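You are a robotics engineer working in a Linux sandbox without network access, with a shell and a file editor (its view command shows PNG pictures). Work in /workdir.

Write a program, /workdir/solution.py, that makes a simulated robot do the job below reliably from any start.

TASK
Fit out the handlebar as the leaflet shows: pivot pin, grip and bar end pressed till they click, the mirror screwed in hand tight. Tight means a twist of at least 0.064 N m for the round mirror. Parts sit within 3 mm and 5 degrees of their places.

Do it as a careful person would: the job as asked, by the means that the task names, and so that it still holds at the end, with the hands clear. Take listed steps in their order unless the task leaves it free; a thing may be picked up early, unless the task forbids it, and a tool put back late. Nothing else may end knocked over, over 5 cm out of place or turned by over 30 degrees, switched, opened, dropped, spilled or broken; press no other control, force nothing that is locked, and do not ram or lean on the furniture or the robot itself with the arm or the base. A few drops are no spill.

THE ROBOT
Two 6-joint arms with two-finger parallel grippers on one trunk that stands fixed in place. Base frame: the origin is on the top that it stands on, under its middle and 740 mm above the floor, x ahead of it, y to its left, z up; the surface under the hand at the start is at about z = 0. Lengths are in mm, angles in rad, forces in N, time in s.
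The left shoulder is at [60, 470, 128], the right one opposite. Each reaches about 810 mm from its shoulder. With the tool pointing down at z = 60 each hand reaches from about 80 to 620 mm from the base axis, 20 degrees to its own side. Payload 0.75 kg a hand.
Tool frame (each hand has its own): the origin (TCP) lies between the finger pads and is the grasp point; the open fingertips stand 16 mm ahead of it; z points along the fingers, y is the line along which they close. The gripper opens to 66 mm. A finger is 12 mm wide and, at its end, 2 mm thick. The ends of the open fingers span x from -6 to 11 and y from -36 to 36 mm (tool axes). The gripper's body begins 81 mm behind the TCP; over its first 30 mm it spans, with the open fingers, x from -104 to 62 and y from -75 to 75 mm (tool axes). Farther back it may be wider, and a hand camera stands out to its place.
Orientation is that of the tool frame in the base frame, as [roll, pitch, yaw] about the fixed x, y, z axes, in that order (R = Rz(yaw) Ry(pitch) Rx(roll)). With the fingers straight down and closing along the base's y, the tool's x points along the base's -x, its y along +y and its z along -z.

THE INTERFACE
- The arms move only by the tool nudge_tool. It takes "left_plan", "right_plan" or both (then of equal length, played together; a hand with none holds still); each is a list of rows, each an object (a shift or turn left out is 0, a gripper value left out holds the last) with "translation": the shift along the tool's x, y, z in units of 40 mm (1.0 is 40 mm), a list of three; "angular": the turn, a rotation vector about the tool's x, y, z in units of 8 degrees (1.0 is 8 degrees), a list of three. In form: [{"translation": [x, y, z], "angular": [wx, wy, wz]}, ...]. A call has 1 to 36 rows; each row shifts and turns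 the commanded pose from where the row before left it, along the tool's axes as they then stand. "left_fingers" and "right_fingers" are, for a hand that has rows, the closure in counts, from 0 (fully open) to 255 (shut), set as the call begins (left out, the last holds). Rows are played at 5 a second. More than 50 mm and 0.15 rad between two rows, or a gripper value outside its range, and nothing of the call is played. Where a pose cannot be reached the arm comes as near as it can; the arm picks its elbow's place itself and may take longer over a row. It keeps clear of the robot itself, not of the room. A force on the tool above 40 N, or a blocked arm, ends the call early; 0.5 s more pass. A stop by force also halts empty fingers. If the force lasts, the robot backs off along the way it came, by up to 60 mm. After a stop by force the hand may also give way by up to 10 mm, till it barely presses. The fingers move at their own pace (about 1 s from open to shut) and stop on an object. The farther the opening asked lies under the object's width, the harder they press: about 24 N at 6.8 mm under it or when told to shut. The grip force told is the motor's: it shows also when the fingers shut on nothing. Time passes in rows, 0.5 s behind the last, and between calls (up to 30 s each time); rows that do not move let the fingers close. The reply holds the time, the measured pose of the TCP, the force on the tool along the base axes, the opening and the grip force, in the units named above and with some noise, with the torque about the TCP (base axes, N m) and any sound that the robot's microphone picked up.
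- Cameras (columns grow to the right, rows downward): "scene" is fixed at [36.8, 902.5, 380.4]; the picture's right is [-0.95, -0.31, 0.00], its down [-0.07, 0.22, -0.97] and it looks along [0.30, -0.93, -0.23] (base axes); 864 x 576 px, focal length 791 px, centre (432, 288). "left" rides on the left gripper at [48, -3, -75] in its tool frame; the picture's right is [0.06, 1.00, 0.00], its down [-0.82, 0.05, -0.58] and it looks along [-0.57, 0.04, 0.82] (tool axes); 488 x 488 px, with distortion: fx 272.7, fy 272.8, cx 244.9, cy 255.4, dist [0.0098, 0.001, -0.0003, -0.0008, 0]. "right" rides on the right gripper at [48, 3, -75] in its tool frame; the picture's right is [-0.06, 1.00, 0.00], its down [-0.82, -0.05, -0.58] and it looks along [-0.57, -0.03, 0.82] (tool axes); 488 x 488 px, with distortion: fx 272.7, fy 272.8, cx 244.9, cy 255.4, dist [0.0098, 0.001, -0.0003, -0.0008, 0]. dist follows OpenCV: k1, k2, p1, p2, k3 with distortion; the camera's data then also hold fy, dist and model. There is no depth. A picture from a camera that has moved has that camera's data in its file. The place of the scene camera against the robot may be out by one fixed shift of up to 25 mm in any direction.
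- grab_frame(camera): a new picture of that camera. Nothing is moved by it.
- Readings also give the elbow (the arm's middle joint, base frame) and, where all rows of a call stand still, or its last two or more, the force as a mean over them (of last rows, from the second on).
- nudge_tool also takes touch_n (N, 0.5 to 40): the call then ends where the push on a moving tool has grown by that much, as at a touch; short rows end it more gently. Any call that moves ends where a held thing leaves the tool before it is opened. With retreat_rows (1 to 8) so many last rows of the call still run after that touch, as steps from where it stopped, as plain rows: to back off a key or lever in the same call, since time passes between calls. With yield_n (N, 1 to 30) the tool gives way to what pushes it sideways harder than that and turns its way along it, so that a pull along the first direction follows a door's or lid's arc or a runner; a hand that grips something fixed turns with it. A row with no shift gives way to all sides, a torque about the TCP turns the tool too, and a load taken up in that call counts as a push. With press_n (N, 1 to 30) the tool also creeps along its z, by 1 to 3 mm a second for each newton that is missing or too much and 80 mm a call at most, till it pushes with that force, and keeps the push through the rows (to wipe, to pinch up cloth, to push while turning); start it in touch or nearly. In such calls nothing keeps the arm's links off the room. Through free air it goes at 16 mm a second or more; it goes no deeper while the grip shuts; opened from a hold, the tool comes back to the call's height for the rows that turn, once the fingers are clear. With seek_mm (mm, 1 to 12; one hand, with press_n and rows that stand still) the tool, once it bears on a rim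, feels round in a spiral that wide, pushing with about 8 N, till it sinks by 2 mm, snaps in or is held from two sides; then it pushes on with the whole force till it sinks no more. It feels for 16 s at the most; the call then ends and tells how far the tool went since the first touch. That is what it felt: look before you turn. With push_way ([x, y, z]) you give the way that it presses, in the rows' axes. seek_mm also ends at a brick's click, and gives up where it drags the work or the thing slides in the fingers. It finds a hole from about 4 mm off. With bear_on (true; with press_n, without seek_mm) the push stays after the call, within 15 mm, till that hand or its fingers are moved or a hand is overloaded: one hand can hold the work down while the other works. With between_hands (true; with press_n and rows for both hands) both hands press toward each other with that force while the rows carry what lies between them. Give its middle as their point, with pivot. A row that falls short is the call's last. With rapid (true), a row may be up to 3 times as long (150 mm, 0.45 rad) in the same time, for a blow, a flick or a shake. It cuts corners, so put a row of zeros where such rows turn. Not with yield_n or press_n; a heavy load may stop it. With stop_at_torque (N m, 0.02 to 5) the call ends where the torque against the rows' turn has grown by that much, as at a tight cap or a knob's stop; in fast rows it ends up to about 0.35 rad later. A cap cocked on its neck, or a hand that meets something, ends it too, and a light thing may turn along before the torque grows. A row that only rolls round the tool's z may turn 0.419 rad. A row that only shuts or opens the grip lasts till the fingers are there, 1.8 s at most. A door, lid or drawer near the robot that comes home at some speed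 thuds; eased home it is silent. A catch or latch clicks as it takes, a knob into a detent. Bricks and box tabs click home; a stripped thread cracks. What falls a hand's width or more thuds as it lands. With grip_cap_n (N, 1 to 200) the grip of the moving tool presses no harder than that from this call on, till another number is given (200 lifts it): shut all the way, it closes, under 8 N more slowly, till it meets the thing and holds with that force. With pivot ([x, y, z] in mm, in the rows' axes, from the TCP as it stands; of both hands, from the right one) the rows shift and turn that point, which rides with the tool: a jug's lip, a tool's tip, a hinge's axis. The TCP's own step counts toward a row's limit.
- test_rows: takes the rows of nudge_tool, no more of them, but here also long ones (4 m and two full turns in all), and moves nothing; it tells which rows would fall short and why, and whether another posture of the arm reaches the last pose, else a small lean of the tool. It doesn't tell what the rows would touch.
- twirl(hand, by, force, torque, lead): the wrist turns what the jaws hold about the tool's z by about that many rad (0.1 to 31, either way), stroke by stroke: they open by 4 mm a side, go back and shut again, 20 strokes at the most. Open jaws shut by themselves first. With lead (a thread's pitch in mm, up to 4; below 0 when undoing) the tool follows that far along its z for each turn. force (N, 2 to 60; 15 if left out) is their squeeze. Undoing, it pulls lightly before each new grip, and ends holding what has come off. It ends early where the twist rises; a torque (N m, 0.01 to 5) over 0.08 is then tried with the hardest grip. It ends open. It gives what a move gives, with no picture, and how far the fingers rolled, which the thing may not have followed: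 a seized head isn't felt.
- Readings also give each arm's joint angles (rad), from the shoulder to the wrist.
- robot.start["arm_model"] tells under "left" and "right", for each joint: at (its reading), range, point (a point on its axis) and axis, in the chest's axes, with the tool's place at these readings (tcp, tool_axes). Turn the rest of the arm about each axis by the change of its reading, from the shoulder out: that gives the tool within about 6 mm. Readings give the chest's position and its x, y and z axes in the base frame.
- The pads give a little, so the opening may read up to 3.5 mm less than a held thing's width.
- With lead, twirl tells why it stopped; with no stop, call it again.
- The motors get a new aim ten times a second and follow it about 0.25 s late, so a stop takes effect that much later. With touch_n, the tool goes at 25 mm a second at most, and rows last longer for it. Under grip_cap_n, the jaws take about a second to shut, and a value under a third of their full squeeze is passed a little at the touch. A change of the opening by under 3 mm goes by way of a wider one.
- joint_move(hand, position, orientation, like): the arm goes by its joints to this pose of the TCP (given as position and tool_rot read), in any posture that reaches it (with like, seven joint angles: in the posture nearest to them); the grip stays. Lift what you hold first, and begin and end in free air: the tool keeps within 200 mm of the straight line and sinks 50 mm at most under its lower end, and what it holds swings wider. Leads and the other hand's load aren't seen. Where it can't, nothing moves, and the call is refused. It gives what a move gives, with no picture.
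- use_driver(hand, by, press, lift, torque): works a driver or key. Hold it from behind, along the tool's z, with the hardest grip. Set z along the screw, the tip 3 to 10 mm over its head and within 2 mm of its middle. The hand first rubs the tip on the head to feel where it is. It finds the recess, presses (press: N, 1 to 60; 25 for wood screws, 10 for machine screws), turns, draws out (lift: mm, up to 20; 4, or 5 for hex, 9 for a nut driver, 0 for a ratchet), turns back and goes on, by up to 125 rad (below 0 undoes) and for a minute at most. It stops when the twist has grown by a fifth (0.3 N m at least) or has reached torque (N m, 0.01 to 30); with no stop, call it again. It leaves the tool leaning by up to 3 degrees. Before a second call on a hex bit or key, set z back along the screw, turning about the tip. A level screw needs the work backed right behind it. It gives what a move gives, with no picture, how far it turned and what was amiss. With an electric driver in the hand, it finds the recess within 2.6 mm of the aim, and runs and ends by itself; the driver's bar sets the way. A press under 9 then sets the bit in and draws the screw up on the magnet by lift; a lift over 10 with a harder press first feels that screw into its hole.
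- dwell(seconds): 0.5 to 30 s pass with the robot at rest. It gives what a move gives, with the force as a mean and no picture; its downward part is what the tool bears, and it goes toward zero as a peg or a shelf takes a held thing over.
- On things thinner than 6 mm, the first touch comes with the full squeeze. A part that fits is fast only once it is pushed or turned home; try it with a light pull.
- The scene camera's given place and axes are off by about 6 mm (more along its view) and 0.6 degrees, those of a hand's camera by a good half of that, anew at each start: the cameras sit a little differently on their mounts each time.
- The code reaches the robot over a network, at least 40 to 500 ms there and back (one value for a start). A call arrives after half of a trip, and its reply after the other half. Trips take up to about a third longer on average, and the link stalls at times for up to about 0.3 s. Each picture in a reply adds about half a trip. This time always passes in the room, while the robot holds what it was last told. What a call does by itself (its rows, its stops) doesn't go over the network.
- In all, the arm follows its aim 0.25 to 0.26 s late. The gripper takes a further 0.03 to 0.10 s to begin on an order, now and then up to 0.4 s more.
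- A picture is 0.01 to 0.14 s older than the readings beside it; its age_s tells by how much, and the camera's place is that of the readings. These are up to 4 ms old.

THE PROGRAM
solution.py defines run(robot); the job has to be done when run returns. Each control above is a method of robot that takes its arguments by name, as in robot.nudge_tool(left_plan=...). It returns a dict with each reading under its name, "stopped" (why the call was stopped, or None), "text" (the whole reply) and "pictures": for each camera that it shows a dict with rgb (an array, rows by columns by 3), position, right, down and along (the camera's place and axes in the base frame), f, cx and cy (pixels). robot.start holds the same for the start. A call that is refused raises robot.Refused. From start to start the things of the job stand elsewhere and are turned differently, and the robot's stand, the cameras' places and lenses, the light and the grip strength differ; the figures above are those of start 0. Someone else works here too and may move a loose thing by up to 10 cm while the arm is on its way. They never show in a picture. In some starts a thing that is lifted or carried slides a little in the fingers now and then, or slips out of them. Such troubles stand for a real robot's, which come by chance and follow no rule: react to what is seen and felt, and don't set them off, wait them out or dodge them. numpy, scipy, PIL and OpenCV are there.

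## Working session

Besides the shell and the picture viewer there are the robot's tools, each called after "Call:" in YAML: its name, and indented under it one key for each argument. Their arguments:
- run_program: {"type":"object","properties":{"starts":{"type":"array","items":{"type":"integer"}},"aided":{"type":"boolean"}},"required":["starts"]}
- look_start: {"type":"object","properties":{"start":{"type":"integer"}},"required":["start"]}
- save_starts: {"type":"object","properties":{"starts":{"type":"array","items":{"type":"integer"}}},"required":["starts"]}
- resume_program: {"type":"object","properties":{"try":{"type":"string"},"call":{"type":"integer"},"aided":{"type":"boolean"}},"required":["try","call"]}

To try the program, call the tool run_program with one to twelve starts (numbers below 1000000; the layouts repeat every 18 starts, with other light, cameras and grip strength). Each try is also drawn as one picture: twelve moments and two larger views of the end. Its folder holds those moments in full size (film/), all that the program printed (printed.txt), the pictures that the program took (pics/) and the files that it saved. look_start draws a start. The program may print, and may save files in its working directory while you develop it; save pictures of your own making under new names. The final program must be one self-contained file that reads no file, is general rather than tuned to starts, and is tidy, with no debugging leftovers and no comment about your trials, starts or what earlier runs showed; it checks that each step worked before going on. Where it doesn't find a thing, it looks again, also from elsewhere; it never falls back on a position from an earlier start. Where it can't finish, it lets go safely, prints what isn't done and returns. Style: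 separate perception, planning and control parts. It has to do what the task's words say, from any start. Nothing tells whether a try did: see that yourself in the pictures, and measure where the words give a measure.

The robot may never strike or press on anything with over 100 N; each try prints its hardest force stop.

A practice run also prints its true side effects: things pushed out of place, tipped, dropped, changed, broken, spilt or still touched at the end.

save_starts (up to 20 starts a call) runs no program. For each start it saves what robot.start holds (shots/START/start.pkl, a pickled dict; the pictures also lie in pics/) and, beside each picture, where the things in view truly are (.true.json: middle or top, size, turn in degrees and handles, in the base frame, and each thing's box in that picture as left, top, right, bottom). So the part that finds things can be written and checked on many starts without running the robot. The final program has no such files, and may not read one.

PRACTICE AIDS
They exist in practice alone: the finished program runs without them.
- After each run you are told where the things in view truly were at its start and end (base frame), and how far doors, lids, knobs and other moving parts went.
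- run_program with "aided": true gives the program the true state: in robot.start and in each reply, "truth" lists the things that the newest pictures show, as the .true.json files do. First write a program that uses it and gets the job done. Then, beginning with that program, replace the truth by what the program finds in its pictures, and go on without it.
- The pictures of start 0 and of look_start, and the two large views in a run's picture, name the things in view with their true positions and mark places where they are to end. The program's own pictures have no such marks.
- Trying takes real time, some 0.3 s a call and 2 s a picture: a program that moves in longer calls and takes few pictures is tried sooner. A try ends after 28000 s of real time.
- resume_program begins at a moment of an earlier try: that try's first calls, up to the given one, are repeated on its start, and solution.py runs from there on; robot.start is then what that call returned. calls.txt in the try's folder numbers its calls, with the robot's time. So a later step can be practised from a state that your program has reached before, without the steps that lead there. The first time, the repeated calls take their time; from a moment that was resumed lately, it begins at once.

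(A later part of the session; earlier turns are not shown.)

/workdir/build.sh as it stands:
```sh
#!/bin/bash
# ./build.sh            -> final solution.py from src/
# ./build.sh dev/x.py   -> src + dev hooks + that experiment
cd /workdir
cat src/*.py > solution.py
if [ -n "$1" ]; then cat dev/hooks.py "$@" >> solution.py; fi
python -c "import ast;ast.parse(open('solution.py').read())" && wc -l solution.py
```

```bash
cd /workdir; cat src/i_fitting.py
```

```text
# ======================================================================================
# Skills: fitting the parts
# ======================================================================================

CLICKING = (PIN, GRIP, PLUG)
PRESS_LIMITS = {LEVER: 4, PIN: 24, RING: 8, TUBE: 10, GRIP: 24, PLUG: 28}       # N
SLACK = {kind: EX * (kind is LEVER) for kind in PARTS}      # the way in which a mouth is wider than its part
WRIST_SWING = 2.75
SCREW_GRIP, TIGHT_TWIST = 16.0, 0.2     # N and N m


def across(kind, angle):
    """A direction square to a part's axis, in the axes of its seat; the lever's slot is tight only in height."""
    return rotation(kind.axis * angle) @ np.roll(kind.axis, 1) * ((0.3, 1, 1) if kind is LEVER else 1)


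def cant(kind, distance):
    """How a part is turned on its way in: the lever meets its slot with one corner first."""
    tip = np.array(MOUTHS[kind][1])
    return shift(*tip) @ spin(EZ, (kind is LEVER) * np.clip(distance - 8, 0, 8) * DEG) @ shift(*-tip)


class Fitting(Handling):
    """Bringing a held part to its seat."""
    tight = False       # whether the mirror has been felt to be tight

    def tool_at(self, side, kind, distance, aside=(0, 0, 0)):
        target = self.seat(kind) @ shift(*kind.axis * distance + aside) @ cant(kind, distance)
        return tool_for(kind, target, self.world[kind].local, self.hands[side].pose)

    def by_head(self, kind):
        """Whether a held part is the mirror, held so that the wrist can turn it."""
        return kind is MIRROR and self.world[kind].local[2, 2] < -0.9

    def push(self, kind, force):
        return -force * self.seat(kind)[:3, :3] @ kind.axis

    def advance(self, side, kind, distance, force=0.0, aside=(0, 0, 0), pace=4.0):
        """Moves a held part along its axis, pushing with a force; gives how far from its seat it got."""
        self.hands[side].line(self.tool_at(side, kind, distance, aside), pace, force=self.push(kind, force))
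        return self.offset(kind)[0]

    def watch(self, side, kind, slip=0.3):
        """Refits a held part, allowing for more and more slip; True if it is seen."""
        views = self.look(OTHER[side], side)[0]
        if self.by_head(kind):
            del views[side]     # its own hand's camera has only the head in view, edge on
        self.check_grip(side, kind)
        return self.world.track(views, kind, [self.slip(kind, size) for size in (slip, 4, 12)]) > 0

    def post_observer(self, side, kind, eyes):
        """Puts the free hand's camera at a new place from which it sees a part go in, clear of the working hand."""
        hand, (mouth, tip) = self.hands[side], MOUTHS[kind]
        around = np.vstack([np.eye(3), -np.eye(3), 3 * kind.axis]) * 14
        points = place(self.seat(kind), tip + kind.axis * (mouth + 12) + around)
        tools = [self.tool_at(side, kind, distance) for distance in np.linspace(0, mouth, int(mouth / 50) + 2)]
        tools.append(tools[0] @ shift(z=-HOVER))
        stroke = [solid for tool in tools for solid in arm_solids(side, tool, hand.arm.width + 14)]
        if self.by_head(kind):
            stroke += [(SWEPT_HAND, tools[0]), (SWEPT_HAND, tools[-1])]
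        if not self.go_to_see(OTHER[side], kind, points, (130, 160, 200, 250), 25, [self.eye(side), *eyes], stroke):
            self.park(OTHER[side])
        eyes.append(self.eye(OTHER[side]))

    def present(self, side, kind, eyes):
        """Brings a held part before its seat, where the cameras of both hands see it."""
        hand = self.hands[side]
        for _ in range(3):
            in_hand, plan = self.world[kind].local, self.mating_as_held(side, kind)
            if plan is None:
                raise Setback(f"the {kind.name} has turned in the fingers")
            goal = plan[0] @ shift(*kind.axis * self.way_in(kind)[2]) @ inverse(in_hand)
            self.travel(side, goal @ spin(EZ, self.by_head(kind) * (-WRIST_SWING - hand.joints_for(goal)[5])))
            self.post_observer(side, kind, eyes)
            if self.watch(side, kind, 1.5) and distance_between(in_hand, self.world[kind].local) < 25:
                return
        raise Setback(f"the {kind.name} is not seen at rest in the hand")

    def line_up(self, side, kind, aside):
        """Sets the part's leading end a little before the mouth, that far off the axis."""
        hand, (mouth, tip) = self.hands[side], MOUTHS[kind]
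        for _ in range(3):
            distance, miss = self.offset(kind)
            far = distance > mouth + 12 or np.linalg.norm(miss - aside) > 4.5
            goal = self.tool_at(side, kind, mouth + (9 if far else 3), aside)
            if far or distance_between(hand.pose, goal) > 4:
                hand.line(goal, pace=6)
            if not far:
                hand.settle(goal, self.seat(kind) @ shift(*tip + kind.axis * mouth), 0.55 + kind.axis + SLACK[kind])
            self.watch(side, kind)
            if not far and np.linalg.norm((self.offset(kind)[1] - aside) / (1 + SLACK[kind])) < 0.9:
                return

    def wiggle(self, side, kind, aside):
        """Feels round for the mouth under a light push."""
        hand, distance = self.hands[side], self.offset(kind)[0] - 1
        spiral = [aside + across(kind, angle) * (1 + angle / 5) for angle in np.linspace(0, 5 * np.pi, 30)]
        path = [self.tool_at(side, kind, distance, spot) for spot in (*spiral, aside)]
        self.rig.play({hand: hand.aims_along(path, self.push(kind, 2.5))})

    def enter(self, side, kind):
        """Gets the part's leading end in, by tries round the spot where the mouth is seen from ever new sides."""
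        mouth, eyes = MOUTHS[kind][0], []
        self.present(side, kind, eyes)
        for attempt in range(5):
            if attempt or kind is MIRROR:
                self.post_observer(side, kind, eyes)
                self.watch(side, kind)
            aside = 2.5 * SLACK[kind] + across(kind, attempt * 2 * np.pi / 3) * 1.4 * (attempt > 1)
            self.line_up(side, kind, aside)
            if self.advance(side, kind, mouth - 5, 1.5, aside) > mouth - 3.5:
                self.wiggle(side, kind, aside)
                self.advance(side, kind, mouth - 6, 2.5, aside)
            self.watch(side, kind, 1)
            if self.entered(kind):
                return
            self.advance(side, kind, mouth + 7, aside=aside)
            self.watch(side, kind, 1)
        raise Setback(f"the {kind.name} does not go in")

    def drive(self, side, kind):
        """Pushes an entered part home, harder wherever it sticks, till it clicks or stops."""
        end, force = self.way_in(kind)[0] if kind is RING else 0, 2.0
        distance = self.offset(kind)[0]
        while force <= PRESS_LIMITS[kind] and distance > -6:
            stride = 3 if force > 4 else 16 if distance > 45 else 7
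            goal = max(distance - stride, end - 0.5)
            before, distance = distance, self.advance(side, kind, goal, force, pace=stride / 2)
            if force > 15:
                self.world.loosen(STUB, flat_spread(0.7, 0.3))
            if self.rig.clicked if kind in CLICKING else distance < end + 0.8:
                return
            if before - distance < 1:
                force += 2 if kind is LEVER else 4
            elif distance > 6:
                force = max(force - 2, 2)

    def nestle_lever(self, side):
        """Pushes the lever into the corner of its slot, where its hole lies under that for the pin."""
        corner = self.seat(LEVER)[:3, :3] @ -(EX + EY)
        self.hands[side].line(self.tool_at(side, LEVER, -0.5, -EX), pace=2, force=2 * corner)

    def hang_lever(self):
        """Takes the lever to droop in its slot, as deep and turned as far as it was last known."""
        seat = self.seat(LEVER)
        known = inverse(seat) @ self.world[LEVER].pose
        hanging = flat_pose(*known[:2, 3], yaw_of(known), -0.3) @ spin(EY, 2 * DEG)
        self.world.put(LEVER, seat @ hanging, spread([1, 1, 0.3], [0.8, 0.6, 1.5]), self.world[STUB])

    def tap_ring(self, side):
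        """Pushes the ring the last of its way with the fingers narrowed to either side of the bar."""
        hand, seat, width = self.hands[side], self.seat(RING), 27
        back = inverse(seat)
        fingers = place(back @ hand.pose, hand_balls(width)[:, :3])
        lead = fingers[np.linalg.norm(fingers[:, 1:], axis=1) < 18.5, 0].min() - 2.5
        start = hand.pose
        before, home = (seat @ shift(x - lead) @ back @ start for x in (self.offset(RING)[0] + 7, -0.5))
        hand.line(before, pace=6)
        hand.grip(width)
        hand.line(home, pace=3, force=self.push(RING, 2.5))
        hand.line(seat @ shift(6) @ back @ home, pace=6)
        hand.grip(50)
        self.world.put(RING, seat @ shift(1), spread([2.5, 1, 1], 2), self.world[STUB])

    def turn_mirror(self, side, angle, force=0.0):
        """Turns the held mirror clockwise about the boss, a little at a time; True once it is tight."""
        hand, seat = self.hands[side], self.seat(MIRROR)
        start, width = self.tool_at(side, MIRROR, self.offset(MIRROR)[0]), hand.arm.width
        marks = np.linspace(0, angle, int(abs(angle) / (0.3 if self.offset(MIRROR)[0] < 1.3 else 0.8)) + 2)
        for first, last in zip(marks, marks[1:]):
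            hand.follow([seat @ spin(EZ, -turn) @ inverse(seat) @ start for turn in np.linspace(first, last, 5)],
                        pace=28, force=self.push(MIRROR, force))
            if abs(hand.arm.torque[2]) > TIGHT_TWIST or hand.arm.width > width + 2:
                return True
        return False

    def regrip_mirror(self, side):
        """Lets the mirror stand, turns the wrist back over it and takes it again."""
        hand, body = self.hands[side], self.world[MIRROR]
        self.let_go(side, MIRROR, self.world[STUB])
        over = shift(z=HOVER)
        hold = min(head_holds(), key=lambda hold: abs(hand.joints_for(body.pose @ hold.tool)[5] + 1.3))
        above = over @ hand.pose
        hand.follow([*straight_path(hand.pose, above),
                     *joint_path(side, solve_joints(side, np.array([above, over @ body.pose @ hold.tool])))], pace=28)
        self.stand_mirror()
        if not (self.sees(MIRROR, OTHER[side], side) and self.entered(MIRROR)):
            raise Setback("the mirror does not stand in the boss")
        hand.line(body.pose @ hold.tool)
        hand.grip(0, SCREW_GRIP)
        if abs(hand.arm.width - hold.width) > 3.5:
            raise Setback("the fingers missed the mirror")
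        self.world.put(MIRROR, body.pose, spread(1, 1), hand.arm)

    def stand_mirror(self):
        """Takes the mirror to be upright in the boss, as deep and turned as far as it was last known."""
        seat = self.seat(MIRROR)
        turn = spin(EZ, yaw_of(inverse(seat) @ self.world[MIRROR].pose))
        self.world.put(MIRROR, seat @ shift(z=self.offset(MIRROR)[0]) @ turn, spread([0.5, 0.5, 1.2], [1, 1, 5]),
                       self.world[STUB])

    def screw_in(self, side):
        """Turns the mirror stroke by stroke, with a light push till the thread has surely caught."""
        hand, turned = self.hands[side], 0.0
        for _ in range(16):
            stroke = WRIST_SWING - hand.arm.joints[5]
            push, turned = 3 * (turned < 5), turned + stroke
            if self.turn_mirror(side, stroke, push):
                self.tight = self.offset(MIRROR)[0] < 3
                if self.tight:
                    return
                self.turn_mirror(side, -min(0.6, hand.arm.joints[5] + WRIST_SWING))
            self.regrip_mirror(side)
        raise Setback("the mirror does not get tight")


# ======================================================================================
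# The job
# ======================================================================================

TRIES = 8
PIN_ON_LEVER = 11.0     # a pin that stands higher than this over its seat has missed the lever's hole


class Job(Fitting):
    def find_loose_parts(self):
        for kind in (LEVER, PIN):
            if not self.world[kind].known:
                self.world[kind].lead = self.world[LEVER_BOARD].position
                self.find(kind)

    def fitted(self, kind):
        distance, aside = self.offset(kind)
        if kind in (*CLICKING, MIRROR):
            return self.entered(kind) and distance < 4.5 and (self.tight if kind is MIRROR else self.rig.clicked)
        slant = 10 if kind is RING else 5       # the tube presses the ring flat
        return abs(distance) < 2.2 and np.linalg.norm(aside) < 2.5 and self.slant(kind) < slant * DEG

    def fit(self, kind):
        if not self.holder(kind):
            self.locate(kind)
            if self.fitted(kind):
                return
            if kind is PIN and self.entered(PIN) and self.offset(PIN)[0] > PIN_ON_LEVER:
                self.put_in(LEVER)
                self.locate(PIN)
        self.put_in(kind)

    def put_in(self, kind):
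        side = self.fetch(kind)
        if self.entered(kind):
            self.post_observer(side, kind, [])
        else:
            self.rig.clicked = self.tight = False
            self.enter(side, kind)
        if self.by_head(kind):
            self.screw_in(side)
        elif kind is MIRROR:    # held by the stem, it is left standing in the boss and taken by the head
            self.let_go(side, kind, self.world[STUB])
            self.draw_back(side)
            self.stand_mirror()
            return self.put_in(kind)
        else:
            self.drive(side, kind)
            if kind is LEVER:
                self.nestle_lever(side)
            self.watch(side, kind, 1)
            if not self.entered(kind):
                raise Setback(f"the {kind.name} has gone astray")
        self.let_go(side, kind, self.world[STUB])
        if kind is LEVER:
            self.hang_lever()
        if kind is RING:
            self.tap_ring(side)
        self.draw_back(side)
        self.world.loosen(kind, spread(2 * kind.axis, 0))
        if not (self.sees(kind, OTHER[side], side) and self.fitted(kind)):
            raise Setback(f"the {kind.name} is not home")

    def near_seat(self, kind):
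        distance, aside = self.offset(kind)
        return -6 < distance < self.way_in(kind)[2] and np.linalg.norm(aside) < 10

    def steady_hand(self, side):
        """Brings a hand out of touch, and notes what it has lost."""
        hand = self.hands[side]
        for kind in self.held(side):
            if self.lost(side, kind) and self.entered(kind):
                self.world.put(kind, self.world[kind].pose, spread(3, 3), self.world[STUB])
            elif self.lost(side, kind):
                self.world.forget(kind)
            elif self.near_seat(kind) and not self.entered(kind):
                self.advance(side, kind, self.way_in(kind)[2])
            else:
                hand.relax()
        if not self.held(side) and hand.arm.width < OPEN - 3:
            hand.grip(hand.arm.width + 10)
            self.draw_back(side, 25)

    def recover(self):
        """Brings the hands and the belief back into a state from which a step can start again."""
        self.rig.call("dwell", seconds=1.5)
        for side in SHOULDERS:
            self.steady_hand(side)
        stub, free = self.world[STUB], [side for side in SHOULDERS if not self.held(side)]
        if stub.known:
            before = stub.pose
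            self.world.loosen(STUB, flat_spread(1.5, 0.7))
            if not self.look(*SHOULDERS)[1] and not self.check_stub(free[0]):
                self.find(STUB)
            if distance_between(before, stub.pose) > 30 and len(free) == 2:
                self.arrange_stub()

    def attempt(self, name, step):
        tries = 0
        while tries < TRIES:
            try:
                if tries:
                    self.recover()
                step()
                return True
            except Setback as setback:
                print(f"{name}: {setback}")
                tries += setback.tries
        return False

    def give_up(self, side, kind):
        """Leaves a held part in its seat or on the mat, if need be by way of the other hand."""
        if self.entered(kind):
            self.let_go(side, kind, self.world[STUB])
            self.draw_back(side)
        elif not (self.lay_down(side, kind)
                  or self.hand_over(side, kind, passing_holds(kind)) and self.lay_down(OTHER[side], kind)):
            raise Setback(f"no room to lay the {kind.name} down")

    def clear_hands(self):
        for side in SHOULDERS:
            for kind in self.held(side):
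                self.give_up(side, kind)
        for side in SHOULDERS:
            self.park(side)

    def carry_out(self):
        steps = [("find the stub and the boards", self.survey), ("find the loose parts", self.find_loose_parts),
                 ("turn the stub to the arms", self.arrange_stub)]
        steps += [(f"fit the {kind.name}", functools.partial(self.fit, kind)) for kind in PARTS]
        steps += [("check the lever", functools.partial(self.fit, LEVER))]
        while steps and self.attempt(*steps[0]):
            steps.pop(0)
        if not self.attempt("clear the hands", self.clear_hands):
            steps.append(("clear the hands", None))
        print("Not done: " + "; ".join(name for name, _ in steps) if steps else "The handlebar is fitted out.")


def run(robot):
    Job(robot).carry_out()
```

```bash
cd /workdir; ./build.sh; cp -r src /tmp/src_030; cp solution.py /tmp/clean_030.py; awk 'length>120' solution.py | wc -l; python dev/names.py solution.py | head -40; grep -n -i "trial\|start [0-9]\|run [0-9]\|debug\|truth\|open(" solution.py | head
```

```text
2747 solution.py
0
unused local inward in box
unused local z in prism
unused local paint in bent_rod
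unused local options in bent_rod
unused local angles in bent_rod
unused local without in solids
unused local ignored in aim
unused local total in template
unused local inner in likeness
unused local world in best_sighting
unused local kind in best_sighting
unused local spacing in joint_path
unused local overlap in pinches
unused local width in pinches
unused local tilts in pinches
unused local best_tilt in pinches
unused local flip_costs in pinches
unused local turn in pinches
unused local pad in pinches
unused local turn in lever_holds
unused local points in lever_holds
unused local heights in stem_holds
unused local tilts in stem_holds
unused local best_tilt in stem_holds
unused local kind in rolls
unused local covers in plan_vantage
unused local in_hand in plan_mating
unused local turns in plan_lay_down
unused local tool in lambda
unused local giver in plan_offer
unused local along in sliding_forces
unused local corners in paths
unused local first in play
unused local side in held
unused local views in survey
unused local side in fitting_holds
unused local places in slide_stub
unused local hand in post_observer
unused local distance in wiggle
unused local seat in turn_mirror
```

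Call:
run_program:
  starts: [100,101,102,103,104,105,106,107,108,109,110,111]
  aided: false

```text
start 100: the program ran to its end; ended at 1011 s after 543 calls; force stops 0; side effects: none; picture: runs/030_start100/film.png
truly, at the start (base frame, mm): handlebar stub middle [328.0, -48.0, 57.0], turned -90.0 degrees; brake lever middle [141.0, 172.0, 6.0], turned -70.0 degrees; blue thrust ring middle [181.0, -341.0, 30.0], turned -35.0 degrees; throttle tube middle [271.0, -372.0, 31.0], turned -53.0 degrees; hand grip middle [351.0, -343.0, 35.0], turned 118.0 degrees; red bar end middle [215.0, -437.0, 29.0], turned 110.0 degrees; round mirror middle [387.0, 296.0, 95.0], turned -89.0 degrees; grip board middle [290.0, -365.0, 12.0], turned -70.0 degrees; lever board middle [301.0, 294.0, 17.0], turned -89.0 degrees; teal t-shirt middle [465.0, 742.0, 38.0], its own corners (two of the hem, then the upper outer ends) [[337.0, 791.0, 6.0], [407.0, 634.0, 6.0], [484.0, 661.0, 18.0], [428.0, 795.0, 5.0]], the middle of its top edge [508.0, 660.0, 8.0], 13% lying open; washing basket middle [343.0, 734.0, 43.0], turned -90.0 degrees; teal t-shirt middle [213.0, 732.0, 40.0], its own corners (two of the hem, then the upper outer ends) [[278.0, 752.0, 6.0], [266.0, 762.0, 6.0], [298.0, 727.0, 5.0], [249.0, 847.0, 44.0]], the middle of its top edge [165.0, 764.0, 80.0], 12% lying open; handlebar leaflet middle [601.0, -67.0, 133.0], turned -91.0 degrees
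truly, at the end (base frame, mm): handlebar stub middle [269.0, -11.0, 57.0], turned -92.0 degrees; brake lever middle [318.0, -14.0, 83.0], turned -93.0 degrees; blue thrust ring middle [269.0, 12.0, 85.0], turned -2.0 degrees; throttle tube middle [267.0, -49.0, 85.0], turned 176.0 degrees; pivot pin middle [307.0, 60.0, 90.0], turned -141.0 degrees; hand grip middle [267.0, -54.0, 85.0], turned 174.0 degrees; red bar end middle [265.0, -111.0, 85.0], turned 1.0 degrees; round mirror middle [270.0, 63.0, 185.0], turned 95.0 degrees; grip board middle [291.0, -365.0, 12.0], turned -70.0 degrees; lever board middle [301.0, 294.0, 17.0], turned -89.0 degrees; washing basket middle [343.0, 734.0, 43.0], turned -90.0 degrees
The handlebar is fitted out.

start 101: the program ran to its end; ended at 1014 s after 534 calls; force stops 0; side effects: none; picture: runs/030_start101/film.png
truly, at the start (base frame, mm): handlebar stub middle [199.0, -15.0, 57.0], turned -75.0 degrees; brake lever middle [339.0, 272.0, 15.0], turned -161.0 degrees; blue thrust ring middle [266.0, -268.0, 30.0], turned -45.0 degrees; throttle tube middle [349.0, -315.0, 31.0], turned -64.0 degrees; pivot pin middle [237.0, 235.0, 17.0], turned -148.0 degrees; hand grip middle [433.0, -301.0, 35.0], turned 107.0 degrees; red bar end middle [282.0, -369.0, 29.0], turned 99.0 degrees; round mirror middle [452.0, 353.0, 95.0], turned -79.0 degrees; grip board middle [369.0, -312.0, 12.0], turned -81.0 degrees; lever board middle [367.0, 338.0, 17.0], turned -79.0 degrees; handlebar leaflet middle [660.0, 25.0, 133.0], turned -87.0 degrees
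truly, at the end (base frame, mm): handlebar stub middle [246.0, -5.0, 57.0], turned -86.0 degrees; brake lever middle [295.0, -2.0, 82.0], turned -87.0 degrees; pivot pin middle [277.0, 70.0, 91.0], turned -99.0 degrees; hand grip middle [249.0, -48.0, 85.0], turned 175.0 degrees; red bar end middle [253.0, -105.0, 85.0], turned 55.0 degrees; round mirror middle [240.0, 70.0, 185.0], turned 70.0 degrees; lever board middle [367.0, 338.0, 17.0], turned -79.0 degrees; grip board middle [369.0, -312.0, 12.0], turned -81.0 degrees
The handlebar is fitted out.

start 102: the program ran to its end; ended at 1257 s after 571 calls; force stops 0; side effects: none; picture: runs/030_start102/film.png
truly, at the start (base frame, mm): handlebar stub middle [350.0, -8.0, 57.0], turned 95.0 degrees; brake lever middle [255.0, 261.0, 15.0], turned -24.0 degrees; blue thrust ring middle [178.0, -352.0, 30.0], turned -42.0 degrees; throttle tube middle [265.0, -394.0, 31.0], turned -60.0 degrees; pivot pin middle [175.0, 131.0, 17.0], turned -22.0 degrees; hand grip middle [347.0, -375.0, 35.0], turned 111.0 degrees; red bar end middle [200.0, -452.0, 29.0], turned 102.0 degrees; round mirror middle [387.0, 295.0, 95.0], turned -92.0 degrees; grip board middle [284.0, -390.0, 12.0], turned -78.0 degrees; lever board middle [301.0, 298.0, 17.0], turned -92.0 degrees; teal t-shirt middle [213.0, 732.0, 40.0], its own corners (two of the hem, then the upper outer ends) [[278.0, 752.0, 6.0], [266.0, 762.0, 6.0], [298.0, 727.0, 5.0], [249.0, 847.0, 44.0]], the middle of its top edge [165.0, 764.0, 80.0], 12% lying open; washing basket middle [343.0, 734.0, 43.0], turned -90.0 degrees; teal t-shirt middle [465.0, 742.0, 38.0], its own corners (two of the hem, then the upper outer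 ends) [[337.0, 791.0, 6.0], [407.0, 634.0, 6.0], [484.0, 661.0, 18.0], [428.0, 795.0, 5.0]], the middle of its top edge [508.0, 660.0, 8.0], 13% lying open
truly, at the end (base frame, mm): handlebar stub middle [266.0, -9.0, 57.0], turned -94.0 degrees; brake lever middle [315.0, -13.0, 83.0], turned -96.0 degrees; blue thrust ring middle [268.0, 15.0, 85.0], turned -4.0 degrees; throttle tube middle [263.0, -47.0, 85.0], turned -4.0 degrees; pivot pin middle [308.0, 60.0, 90.0], turned -128.0 degrees; hand grip middle [263.0, -52.0, 85.0], turned 175.0 degrees; red bar end middle [258.0, -109.0, 85.0], turned -3.0 degrees; round mirror middle [271.0, 65.0, 185.0], turned 96.0 degrees; grip board middle [286.0, -390.0, 12.0], turned -78.0 degrees; lever board middle [301.0, 298.0, 17.0], turned -92.0 degrees; teal t-shirt middle [213.0, 732.0, 40.0], its own corners (two of the hem, then the upper outer ends) [[278.0, 752.0, 6.0], [266.0, 762.0, 6.0], [298.0, 727.0, 5.0], [249.0, 847.0, 44.0]], the middle of its top edge [165.0, 764.0, 80.0], 12% lying open; washing basket middle [343.0, 734.0, 43.0], turned -90.0 degrees
The handlebar is fitted out.

start 103: the program ran to its end; ended at 987 s after 503 calls; force stops 0; side effects: none; picture: runs/030_start103/film.png
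truly, at the start (base frame, mm): handlebar stub middle [297.0, -26.0, 57.0], turned -136.0 degrees; brake lever middle [198.0, 349.0, 14.0], turned 67.0 degrees; blue thrust ring middle [181.0, -261.0, 30.0], turned -52.0 degrees; throttle tube middle [259.0, -317.0, 31.0], turned -70.0 degrees; pivot pin middle [355.0, 140.0, 17.0], turned -8.0 degrees; hand grip middle [344.0, -312.0, 35.0], turned 101.0 degrees; red bar end middle [186.0, -363.0, 29.0], turned 93.0 degrees; round mirror middle [374.0, 311.0, 95.0], turned -81.0 degrees; grip board middle [279.0, -316.0, 12.0], turned -87.0 degrees; lever board middle [289.0, 299.0, 17.0], turned -81.0 degrees; teal t-shirt middle [465.0, 742.0, 38.0], its own corners (two of the hem, then the upper outer ends) [[337.0, 791.0, 6.0], [407.0, 634.0, 6.0], [484.0, 661.0, 18.0], [428.0, 795.0, 5.0]], the middle of its top edge [508.0, 660.0, 8.0], 13% lying open; washing basket middle [343.0, 734.0, 43.0], turned -90.0 degrees; teal t-shirt middle [213.0, 732.0, 40.0], its own corners (two of the hem, then the upper outer ends) [[278.0, 752.0, 6.0], [266.0, 762.0, 6.0], [298.0, 727.0, 5.0], [249.0, 847.0, 44.0]], the middle of its top edge [165.0, 764.0, 80.0], 12% lying open
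truly, at the end (base frame, mm): handlebar stub middle [254.0, -14.0, 57.0], turned -85.0 degrees; brake lever middle [303.0, -11.0, 83.0], turned -86.0 degrees; blue thrust ring middle [252.0, 9.0, 85.0], turned -175.0 degrees; throttle tube middle [257.0, -53.0, 85.0], turned -175.0 degrees; pivot pin middle [284.0, 60.0, 90.0], turned 33.0 degrees; hand grip middle [258.0, -57.0, 85.0], turned -176.0 degrees; red bar end middle [262.0, -114.0, 85.0], turned 5.0 degrees; round mirror middle [247.0, 59.0, 185.0], turned 92.0 degrees; grip board middle [281.0, -316.0, 12.0], turned -87.0 degrees; lever board middle [288.0, 299.0, 17.0], turned -81.0 degrees; teal t-shirt middle [213.0, 732.0, 40.0], its own corners (two of the hem, then the upper outer ends) [[278.0, 752.0, 6.0], [266.0, 762.0, 6.0], [298.0, 727.0, 5.0], [249.0, 847.0, 44.0]], the middle of its top edge [165.0, 764.0, 80.0], 12% lying open; washing basket middle [343.0, 734.0, 43.0], turned -90.0 degrees
The handlebar is fitted out.

start 104: the program ran to its end; ended at 1017 s after 517 calls; force stops 0; side effects: none; picture: runs/030_start104/film.png
truly, at the start (base frame, mm): handlebar stub middle [273.0, -34.0, 57.0], turned -140.0 degrees; brake lever middle [190.0, 301.0, 14.0], turned 133.0 degrees; throttle tube middle [273.0, -398.0, 31.0], turned -72.0 degrees; hand grip middle [358.0, -396.0, 35.0], turned 99.0 degrees; red bar end middle [199.0, -442.0, 29.0], turned 91.0 degrees; round mirror middle [403.0, 282.0, 95.0], turned -88.0 degrees; grip board middle [293.0, -398.0, 12.0], turned -89.0 degrees; lever board middle [317.0, 279.0, 17.0], turned -88.0 degrees; teal t-shirt middle [213.0, 732.0, 40.0], its own corners (two of the hem, then the upper outer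 ends) [[278.0, 752.0, 6.0], [266.0, 762.0, 6.0], [298.0, 727.0, 5.0], [249.0, 847.0, 44.0]], the middle of its top edge [165.0, 764.0, 80.0], 12% lying open; washing basket middle [343.0, 734.0, 43.0], turned -90.0 degrees; handlebar leaflet middle [579.0, -122.0, 133.0], turned -91.0 degrees; teal t-shirt middle [465.0, 742.0, 38.0], its own corners (two of the hem, then the upper outer ends) [[337.0, 791.0, 6.0], [407.0, 634.0, 6.0], [484.0, 661.0, 18.0], [428.0, 795.0, 5.0]], the middle of its top edge [508.0, 660.0, 8.0], 13% lying open
truly, at the end (base frame, mm): handlebar stub middle [256.0, -9.0, 57.0], turned -89.0 degrees; brake lever middle [306.0, -9.0, 83.0], turned -90.0 degrees; blue thrust ring middle [256.0, 15.0, 85.0], turned 1.0 degrees; throttle tube middle [257.0, -47.0, 85.0], turned 1.0 degrees; pivot pin middle [291.0, 64.0, 90.0], turned 89.0 degrees; hand grip middle [257.0, -52.0, 85.0], turned -179.0 degrees; red bar end middle [258.0, -109.0, 85.0], turned 1.0 degrees; round mirror middle [254.0, 65.0, 185.0], turned 93.0 degrees; grip board middle [295.0, -398.0, 12.0], turned -89.0 degrees; lever board middle [317.0, 279.0, 17.0], turned -88.0 degrees; handlebar leaflet middle [579.0, -122.0, 133.0], turned -91.0 degrees; teal t-shirt middle [213.0, 732.0, 40.0], its own corners (two of the hem, then the upper outer ends) [[278.0, 752.0, 6.0], [266.0, 762.0, 6.0], [298.0, 727.0, 5.0], [249.0, 847.0, 44.0]], the middle of its top edge [165.0, 764.0, 80.0], 12% lying open; washing basket middle [343.0, 734.0, 43.0], turned -90.0 degrees
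The handlebar is fitted out.

start 105: the program ran to its end; ended at 1085 s after 570 calls; force stops 0; side effects: none; picture: runs/030_start105/film.png
truly, at the start (base frame, mm): handlebar stub middle [359.0, -52.0, 57.0], turned -32.0 degrees; brake lever middle [392.0, 400.0, 15.0], turned -91.0 degrees; blue thrust ring middle [257.0, -254.0, 30.0], turned -63.0 degrees; throttle tube middle [322.0, -324.0, 31.0], turned -81.0 degrees; pivot pin middle [263.0, 365.0, 26.0], turned 121.0 degrees; hand grip middle [406.0, -336.0, 35.0], turned 90.0 degrees; red bar end middle [242.0, -355.0, 29.0], turned 81.0 degrees; round mirror middle [443.0, 308.0, 95.0], turned -111.0 degrees; grip board middle [342.0, -328.0, 12.0], turned -99.0 degrees; lever board middle [362.0, 339.0, 17.0], turned -111.0 degrees; handlebar leaflet middle [651.0, -53.0, 133.0], turned -92.0 degrees
truly, at the end (base frame, mm): handlebar stub middle [252.0, -18.0, 57.0], turned -87.0 degrees; brake lever middle [301.0, -16.0, 83.0], turned -88.0 degrees; blue thrust ring middle [251.0, 5.0, 85.0], turned 3.0 degrees; throttle tube middle [254.0, -57.0, 85.0], turned 3.0 degrees; pivot pin middle [284.0, 56.0, 90.0], turned 156.0 degrees; hand grip middle [254.0, -61.0, 85.0], turned 8.0 degrees; red bar end middle [256.0, -118.0, 85.0], turned 163.0 degrees; round mirror middle [247.0, 56.0, 185.0], turned 91.0 degrees; lever board middle [360.0, 340.0, 17.0], turned -111.0 degrees; grip board middle [343.0, -328.0, 12.0], turned -99.0 degrees
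The handlebar is fitted out.

start 106: the program ran to its end; ended at 1365 s after 636 calls; force stops 0; side effects: none; picture: runs/030_start106/film.png
truly, at the start (base frame, mm): handlebar stub middle [234.0, -5.0, 57.0], turned 165.0 degrees; brake lever middle [300.0, 422.0, 15.0], turned 167.0 degrees; blue thrust ring middle [138.0, -237.0, 30.0], turned -42.0 degrees; throttle tube middle [224.0, -278.0, 31.0], turned -60.0 degrees; pivot pin middle [365.0, 231.0, 26.0], turned 126.0 degrees; hand grip middle [307.0, -259.0, 35.0], turned 111.0 degrees; red bar end middle [160.0, -336.0, 29.0], turned 103.0 degrees; round mirror middle [373.0, 310.0, 95.0], turned -100.0 degrees; grip board middle [244.0, -274.0, 12.0], turned -77.0 degrees; lever board middle [288.0, 325.0, 17.0], turned -100.0 degrees; teal t-shirt middle [415.0, 792.0, 38.0], its own corners (two of the hem, then the upper outer ends) [[287.0, 841.0, 6.0], [357.0, 684.0, 6.0], [434.0, 711.0, 18.0], [378.0, 845.0, 5.0]], the middle of its top edge [458.0, 710.0, 8.0], 13% lying open; washing basket middle [293.0, 784.0, 43.0], turned -90.0 degrees
truly, at the end (base frame, mm): handlebar stub middle [239.0, 12.0, 57.0], turned -81.0 degrees; brake lever middle [288.0, 20.0, 83.0], turned -81.0 degrees; blue thrust ring middle [235.0, 36.0, 85.0], turned -171.0 degrees; throttle tube middle [245.0, -26.0, 85.0], turned -172.0 degrees; pivot pin middle [263.0, 89.0, 90.0], turned 76.0 degrees; hand grip middle [246.0, -30.0, 85.0], turned -173.0 degrees; red bar end middle [254.0, -86.0, 85.0], turned 12.0 degrees; round mirror middle [226.0, 85.0, 185.0], turned 93.0 degrees; lever board middle [287.0, 325.0, 17.0], turned -100.0 degrees; grip board middle [245.0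, -274.0, 12.0], turned -77.0 degrees
fit the brake lever: a move ended early (stopped in row 9 (left hand): the held thing left the tool; the commanded pose is now the measured one)
The handlebar is fitted out.

start 107: the program ran to its end; ended at 976 s after 556 calls; force stops 0; side effects: none; picture: runs/030_start107/film.png
truly, at the start (base frame, mm): handlebar stub middle [233.0, -33.0, 57.0], turned -53.0 degrees; brake lever middle [413.0, 140.0, 11.0], turned -86.0 degrees; blue thrust ring middle [231.0, -294.0, 30.0], turned -55.0 degrees; throttle tube middle [306.0, -354.0, 31.0], turned -73.0 degrees; pivot pin middle [140.0, 273.0, 17.0], turned -117.0 degrees; hand grip middle [391.0, -354.0, 35.0], turned 98.0 degrees; red bar end middle [231.0, -396.0, 29.0], turned 90.0 degrees; round mirror middle [415.0, 307.0, 95.0], turned -89.0 degrees; grip board middle [326.0, -355.0, 12.0], turned -90.0 degrees; lever board middle [329.0, 305.0, 17.0], turned -89.0 degrees; handlebar leaflet middle [599.0, -90.0, 133.0], turned -95.0 degrees; teal t-shirt middle [465.0, 792.0, 38.0], its own corners (two of the hem, then the upper outer ends) [[337.0, 841.0, 6.0], [407.0, 684.0, 6.0], [484.0, 711.0, 18.0], [428.0, 845.0, 5.0]], the middle of its top edge [508.0, 710.0, 8.0], 13% lying open; washing basket middle [343.0, 784.0, 43.0], turned -90.0 degrees
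truly, at the end (base frame, mm): handlebar stub middle [253.0, -9.0, 57.0], turned -85.0 degrees; brake lever middle [303.0, -6.0, 82.0], turned -86.0 degrees; blue thrust ring middle [251.0, 14.0, 85.0], turned -175.0 degrees; throttle tube middle [256.0, -48.0, 85.0], turned 5.0 degrees; pivot pin middle [283.0, 65.0, 90.0], turned -56.0 degrees; hand grip middle [257.0, -52.0, 85.0], turned 5.0 degrees; red bar end middle [261.0, -109.0, 85.0], turned 4.0 degrees; round mirror middle [246.0, 64.0, 185.0], turned 91.0 degrees; grip board middle [327.0, -355.0, 12.0], turned -90.0 degrees; lever board middle [329.0, 305.0, 17.0], turned -89.0 degrees
The handlebar is fitted out.

start 108: the program ran to its end; ended at 1495 s after 807 calls; force stops 0; side effects: none; picture: runs/030_start108/film.png
truly, at the start (base frame, mm): handlebar stub middle [308.0, -34.0, 57.0], turned 89.0 degrees; brake lever middle [171.0, 174.0, 6.0], turned 118.0 degrees; blue thrust ring middle [230.0, -299.0, 30.0], turned -61.0 degrees; throttle tube middle [297.0, -367.0, 31.0], turned -80.0 degrees; pivot pin middle [323.0, 168.0, 17.0], turned 3.0 degrees; hand grip middle [381.0, -376.0, 35.0], turned 91.0 degrees; red bar end middle [217.0, -400.0, 29.0], turned 83.0 degrees; round mirror middle [384.0, 302.0, 95.0], turned -77.0 degrees; grip board middle [317.0, -370.0, 12.0], turned -97.0 degrees; lever board middle [300.0, 283.0, 17.0], turned -77.0 degrees; teal t-shirt middle [213.0, 732.0, 40.0], its own corners (two of the hem, then the upper outer ends) [[278.0, 752.0, 6.0], [266.0, 762.0, 6.0], [298.0, 727.0, 5.0], [249.0, 847.0, 44.0]], the middle of its top edge [165.0, 764.0, 80.0], 12% lying open; washing basket middle [343.0, 734.0, 43.0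], turned -90.0 degrees; teal t-shirt middle [465.0, 742.0, 38.0], its own corners (two of the hem, then the upper outer ends) [[337.0, 791.0, 6.0], [407.0, 634.0, 6.0], [484.0, 661.0, 18.0], [428.0, 795.0, 5.0]], the middle of its top edge [508.0, 660.0, 8.0], 13% lying open
truly, at the end (base frame, mm): handlebar stub middle [303.0, -10.0, 57.0], turned -91.0 degrees; brake lever middle [352.0, -12.0, 83.0], turned -92.0 degrees; blue thrust ring middle [303.0, 13.0, 85.0], turned -1.0 degrees; throttle tube middle [302.0, -49.0, 85.0], turned 0.0 degrees; pivot pin middle [340.0, 61.0, 90.0], turned 90.0 degrees; hand grip middle [302.0, -53.0, 85.0], turned 11.0 degrees; red bar end middle [301.0, -110.0, 85.0], turned 1.0 degrees; round mirror middle [304.0, 63.0, 185.0], turned -166.0 degrees; grip board middle [318.0, -370.0, 12.0], turned -97.0 degrees; lever board middle [301.0, 284.0, 17.0], turned -78.0 degrees; washing basket middle [343.0, 734.0, 43.0], turned -90.0 degrees
turn the stub to the arms: the stub does not get to its working spot
fit the mirror: the mirror is not seen at rest in the hand
fit the mirror: a move ended early (out of reach)
The handlebar is fitted out.

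start 109: the program ran to its end; ended at 1003 s after 554 calls; force stops 0; side effects: none; picture: runs/030_start109/film.png
truly, at the start (base frame, mm): handlebar stub middle [270.0, -20.0, 57.0], turned 126.0 degrees; brake lever middle [154.0, 292.0, 12.0], turned 21.0 degrees; blue thrust ring middle [199.0, -270.0, 30.0], turned -62.0 degrees; throttle tube middle [265.0, -340.0, 31.0], turned -81.0 degrees; hand grip middle [349.0, -351.0, 35.0], turned 90.0 degrees; red bar end middle [185.0, -371.0, 29.0], turned 82.0 degrees; round mirror middle [342.0, 315.0, 95.0], turned -84.0 degrees; handlebar leaflet middle [556.0, 44.0, 133.0], turned -85.0 degrees; grip board middle [285.0, -343.0, 12.0], turned -98.0 degrees; lever board middle [257.0, 305.0, 17.0], turned -84.0 degrees
truly, at the end (base frame, mm): handlebar stub middle [256.0, -5.0, 57.0], turned -99.0 degrees; brake lever middle [304.0, -13.0, 83.0], turned -100.0 degrees; blue thrust ring middle [259.0, 18.0, 85.0], turned 171.0 degrees; throttle tube middle [250.0, -43.0, 85.0], turned -8.0 degrees; pivot pin middle [302.0, 61.0, 90.0], turned 50.0 degrees; hand grip middle [249.0, -47.0, 85.0], turned -4.0 degrees; red bar end middle [241.0, -104.0, 85.0], turned -7.0 degrees; round mirror middle [266.0, 68.0, 185.0], turned 93.0 degrees; grip board middle [284.0, -343.0, 12.0], turned -98.0 degrees; lever board middle [256.0, 305.0, 17.0], turned -84.0 degrees
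The handlebar is fitted out.

start 110: the program ran to its end; ended at 949 s after 527 calls; force stops 0; side effects: none; picture: runs/030_start110/film.png
truly, at the start (base frame, mm): handlebar stub middle [389.0, -33.0, 57.0], turned -172.0 degrees; brake lever middle [231.0, 328.0, 12.0], turned 179.0 degrees; blue thrust ring middle [303.0, -232.0, 30.0], turned -73.0 degrees; throttle tube middle [355.0, -312.0, 31.0], turned -91.0 degrees; pivot pin middle [267.0, 144.0, 17.0], turned -106.0 degrees; hand grip middle [436.0, -338.0, 35.0], turned 80.0 degrees; red bar end middle [271.0, -329.0, 29.0], turned 72.0 degrees; round mirror middle [462.0, 322.0, 95.0], turned -93.0 degrees; grip board middle [374.0, -319.0, 12.0], turned -108.0 degrees; lever board middle [376.0, 326.0, 17.0], turned -93.0 degrees; handlebar leaflet middle [668.0, 3.0, 133.0], turned -88.0 degrees
truly, at the end (base frame, mm): handlebar stub middle [233.0, -15.0, 57.0], turned -99.0 degrees; brake lever middle [281.0, -24.0, 83.0], turned -100.0 degrees; blue thrust ring middle [236.0, 8.0, 85.0], turned 171.0 degrees; throttle tube middle [226.0, -53.0, 85.0], turned 160.0 degrees; pivot pin middle [280.0, 50.0, 90.0], turned -38.0 degrees; hand grip middle [226.0, -58.0, 85.0], turned 23.0 degrees; red bar end middle [216.0, -114.0, 85.0], turned 16.0 degrees; round mirror middle [244.0, 58.0, 185.0], turned 93.0 degrees; lever board middle [376.0, 326.0, 17.0], turned -93.0 degrees; grip board middle [375.0, -319.0, 12.0], turned -108.0 degrees
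The handlebar is fitted out.

start 111: the program ran to its end; ended at 915 s after 509 calls; force stops 0; side effects: none; picture: runs/030_start111/film.png
truly, at the start (base frame, mm): handlebar stub middle [291.0, -20.0, 57.0], turned -164.0 degrees; brake lever middle [160.0, 159.0, 6.0], turned -169.0 degrees; blue thrust ring middle [229.0, -300.0, 30.0], turned -50.0 degrees; throttle tube middle [309.0, -353.0, 31.0], turned -68.0 degrees; pivot pin middle [193.0, 236.0, 17.0], turned -119.0 degrees; hand grip middle [393.0, -345.0, 35.0], turned 103.0 degrees; red bar end middle [237.0, -402.0, 29.0], turned 95.0 degrees; round mirror middle [415.0, 339.0, 95.0], turned -84.0 degrees; grip board middle [329.0, -352.0, 12.0], turned -85.0 degrees; lever board middle [329.0, 330.0, 17.0], turned -84.0 degrees; teal t-shirt middle [465.0, 792.0, 38.0], its own corners (two of the hem, then the upper outer ends) [[337.0, 841.0, 6.0], [407.0, 684.0, 6.0], [484.0, 711.0, 18.0], [428.0, 845.0, 5.0]], the middle of its top edge [508.0, 710.0, 8.0], 13% lying open; washing basket middle [343.0, 784.0, 43.0], turned -90.0 degrees
truly, at the end (base frame, mm): handlebar stub middle [256.0, -20.0, 57.0], turned -89.0 degrees; brake lever middle [306.0, -20.0, 83.0], turned -89.0 degrees; blue thrust ring middle [256.0, 3.0, 85.0], turned -179.0 degrees; throttle tube middle [257.0, -59.0, 85.0], turned -180.0 degrees; pivot pin middle [291.0, 52.0, 90.0], turned -57.0 degrees; hand grip middle [257.0, -63.0, 85.0], turned 175.0 degrees; red bar end middle [258.0, -120.0, 85.0], turned 171.0 degrees; round mirror middle [254.0, 54.0, 185.0], turned 89.0 degrees; grip board middle [329.0, -352.0, 12.0], turned -85.0 degrees; lever board middle [329.0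, 330.0, 17.0], turned -84.0 degrees
The handlebar is fitted out.
```

```bash
cd /workdir; ls runs/030_start108; ls runs/030_start108/film | head -20; tail -c 1500 runs/030_start108/calls.txt; ls runs/030_start108/pics | wc -l; grep -c . runs/030_start108/printed.txt
```

```text
calls.txt
film
film.png
pics
printed.txt
solution.py
00_0s.png
01_48s.png
02_88s.png
03_168s.png
04_243s.png
05_353s.png
06_497s.png
07_691s.png
08_900s.png
09_1116s.png
10_1314s.png
11_1495s.png
s nudge_tool
745 1379.7 s dwell
746 1379.8 s grab_frame
747 1380.0 s grab_frame
748 1382.9 s nudge_tool
749 1385.5 s nudge_tool
750 1387.2 s nudge_tool
751 1388.8 s nudge_tool
752 1390.5 s nudge_tool
753 1392.2 s nudge_tool
754 1393.8 s nudge_tool
755 1395.5 s nudge_tool
756 1397.1 s nudge_tool
757 1398.7 s nudge_tool
758 1400.3 s nudge_tool
759 1402.0 s nudge_tool
760 1403.7 s nudge_tool
761 1404.6 s nudge_tool
762 1406.0 s nudge_tool
763 1412.4 s nudge_tool
764 1413.5 s dwell
765 1413.6 s grab_frame
766 1413.8 s grab_frame
767 1416.4 s nudge_tool
768 1419.2 s nudge_tool
769 1420.9 s nudge_tool
770 1422.5 s nudge_tool
771 1424.2 s nudge_tool
772 1425.8 s nudge_tool
773 1427.5 s nudge_tool
774 1429.2 s nudge_tool
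775 1430.9 s nudge_tool
776 1432.5 s nudge_tool
777 1434.2 s nudge_tool
778 1435.8 s nudge_tool
779 1437.5 s nudge_tool
780 1438.3 s nudge_tool
781 1439.7 s nudge_tool
782 1446.1 s nudge_tool
783 1447.2 s dwell
784 1447.4 s grab_frame
785 1447.5 s grab_frame
786 1450.2 s nudge_tool
787 1453.0 s nudge_tool
788 1454.7 s nudge_tool
789 1456.3 s nudge_tool
790 1458.0 s nudge_tool
791 1459.6 s nudge_tool
792 1461.3 s nudge_tool
793 1462.9 s nudge_tool
794 1464.5 s nudge_tool
795 1466.2 s nudge_tool
796 1467.0 s nudge_tool
797 1468.4 s nudge_tool
798 1470.7 s nudge_tool
799 1471.5 s nudge_tool
800 1472.6 s dwell
801 1472.7 s grab_frame
802 1472.9 s grab_frame
803 1481.5 s nudge_tool
804 1482.6 s dwell
805 1482.7 s grab_frame
806 1490.5 s nudge_tool
807 1495.0 s nudge_tool
422
4
```

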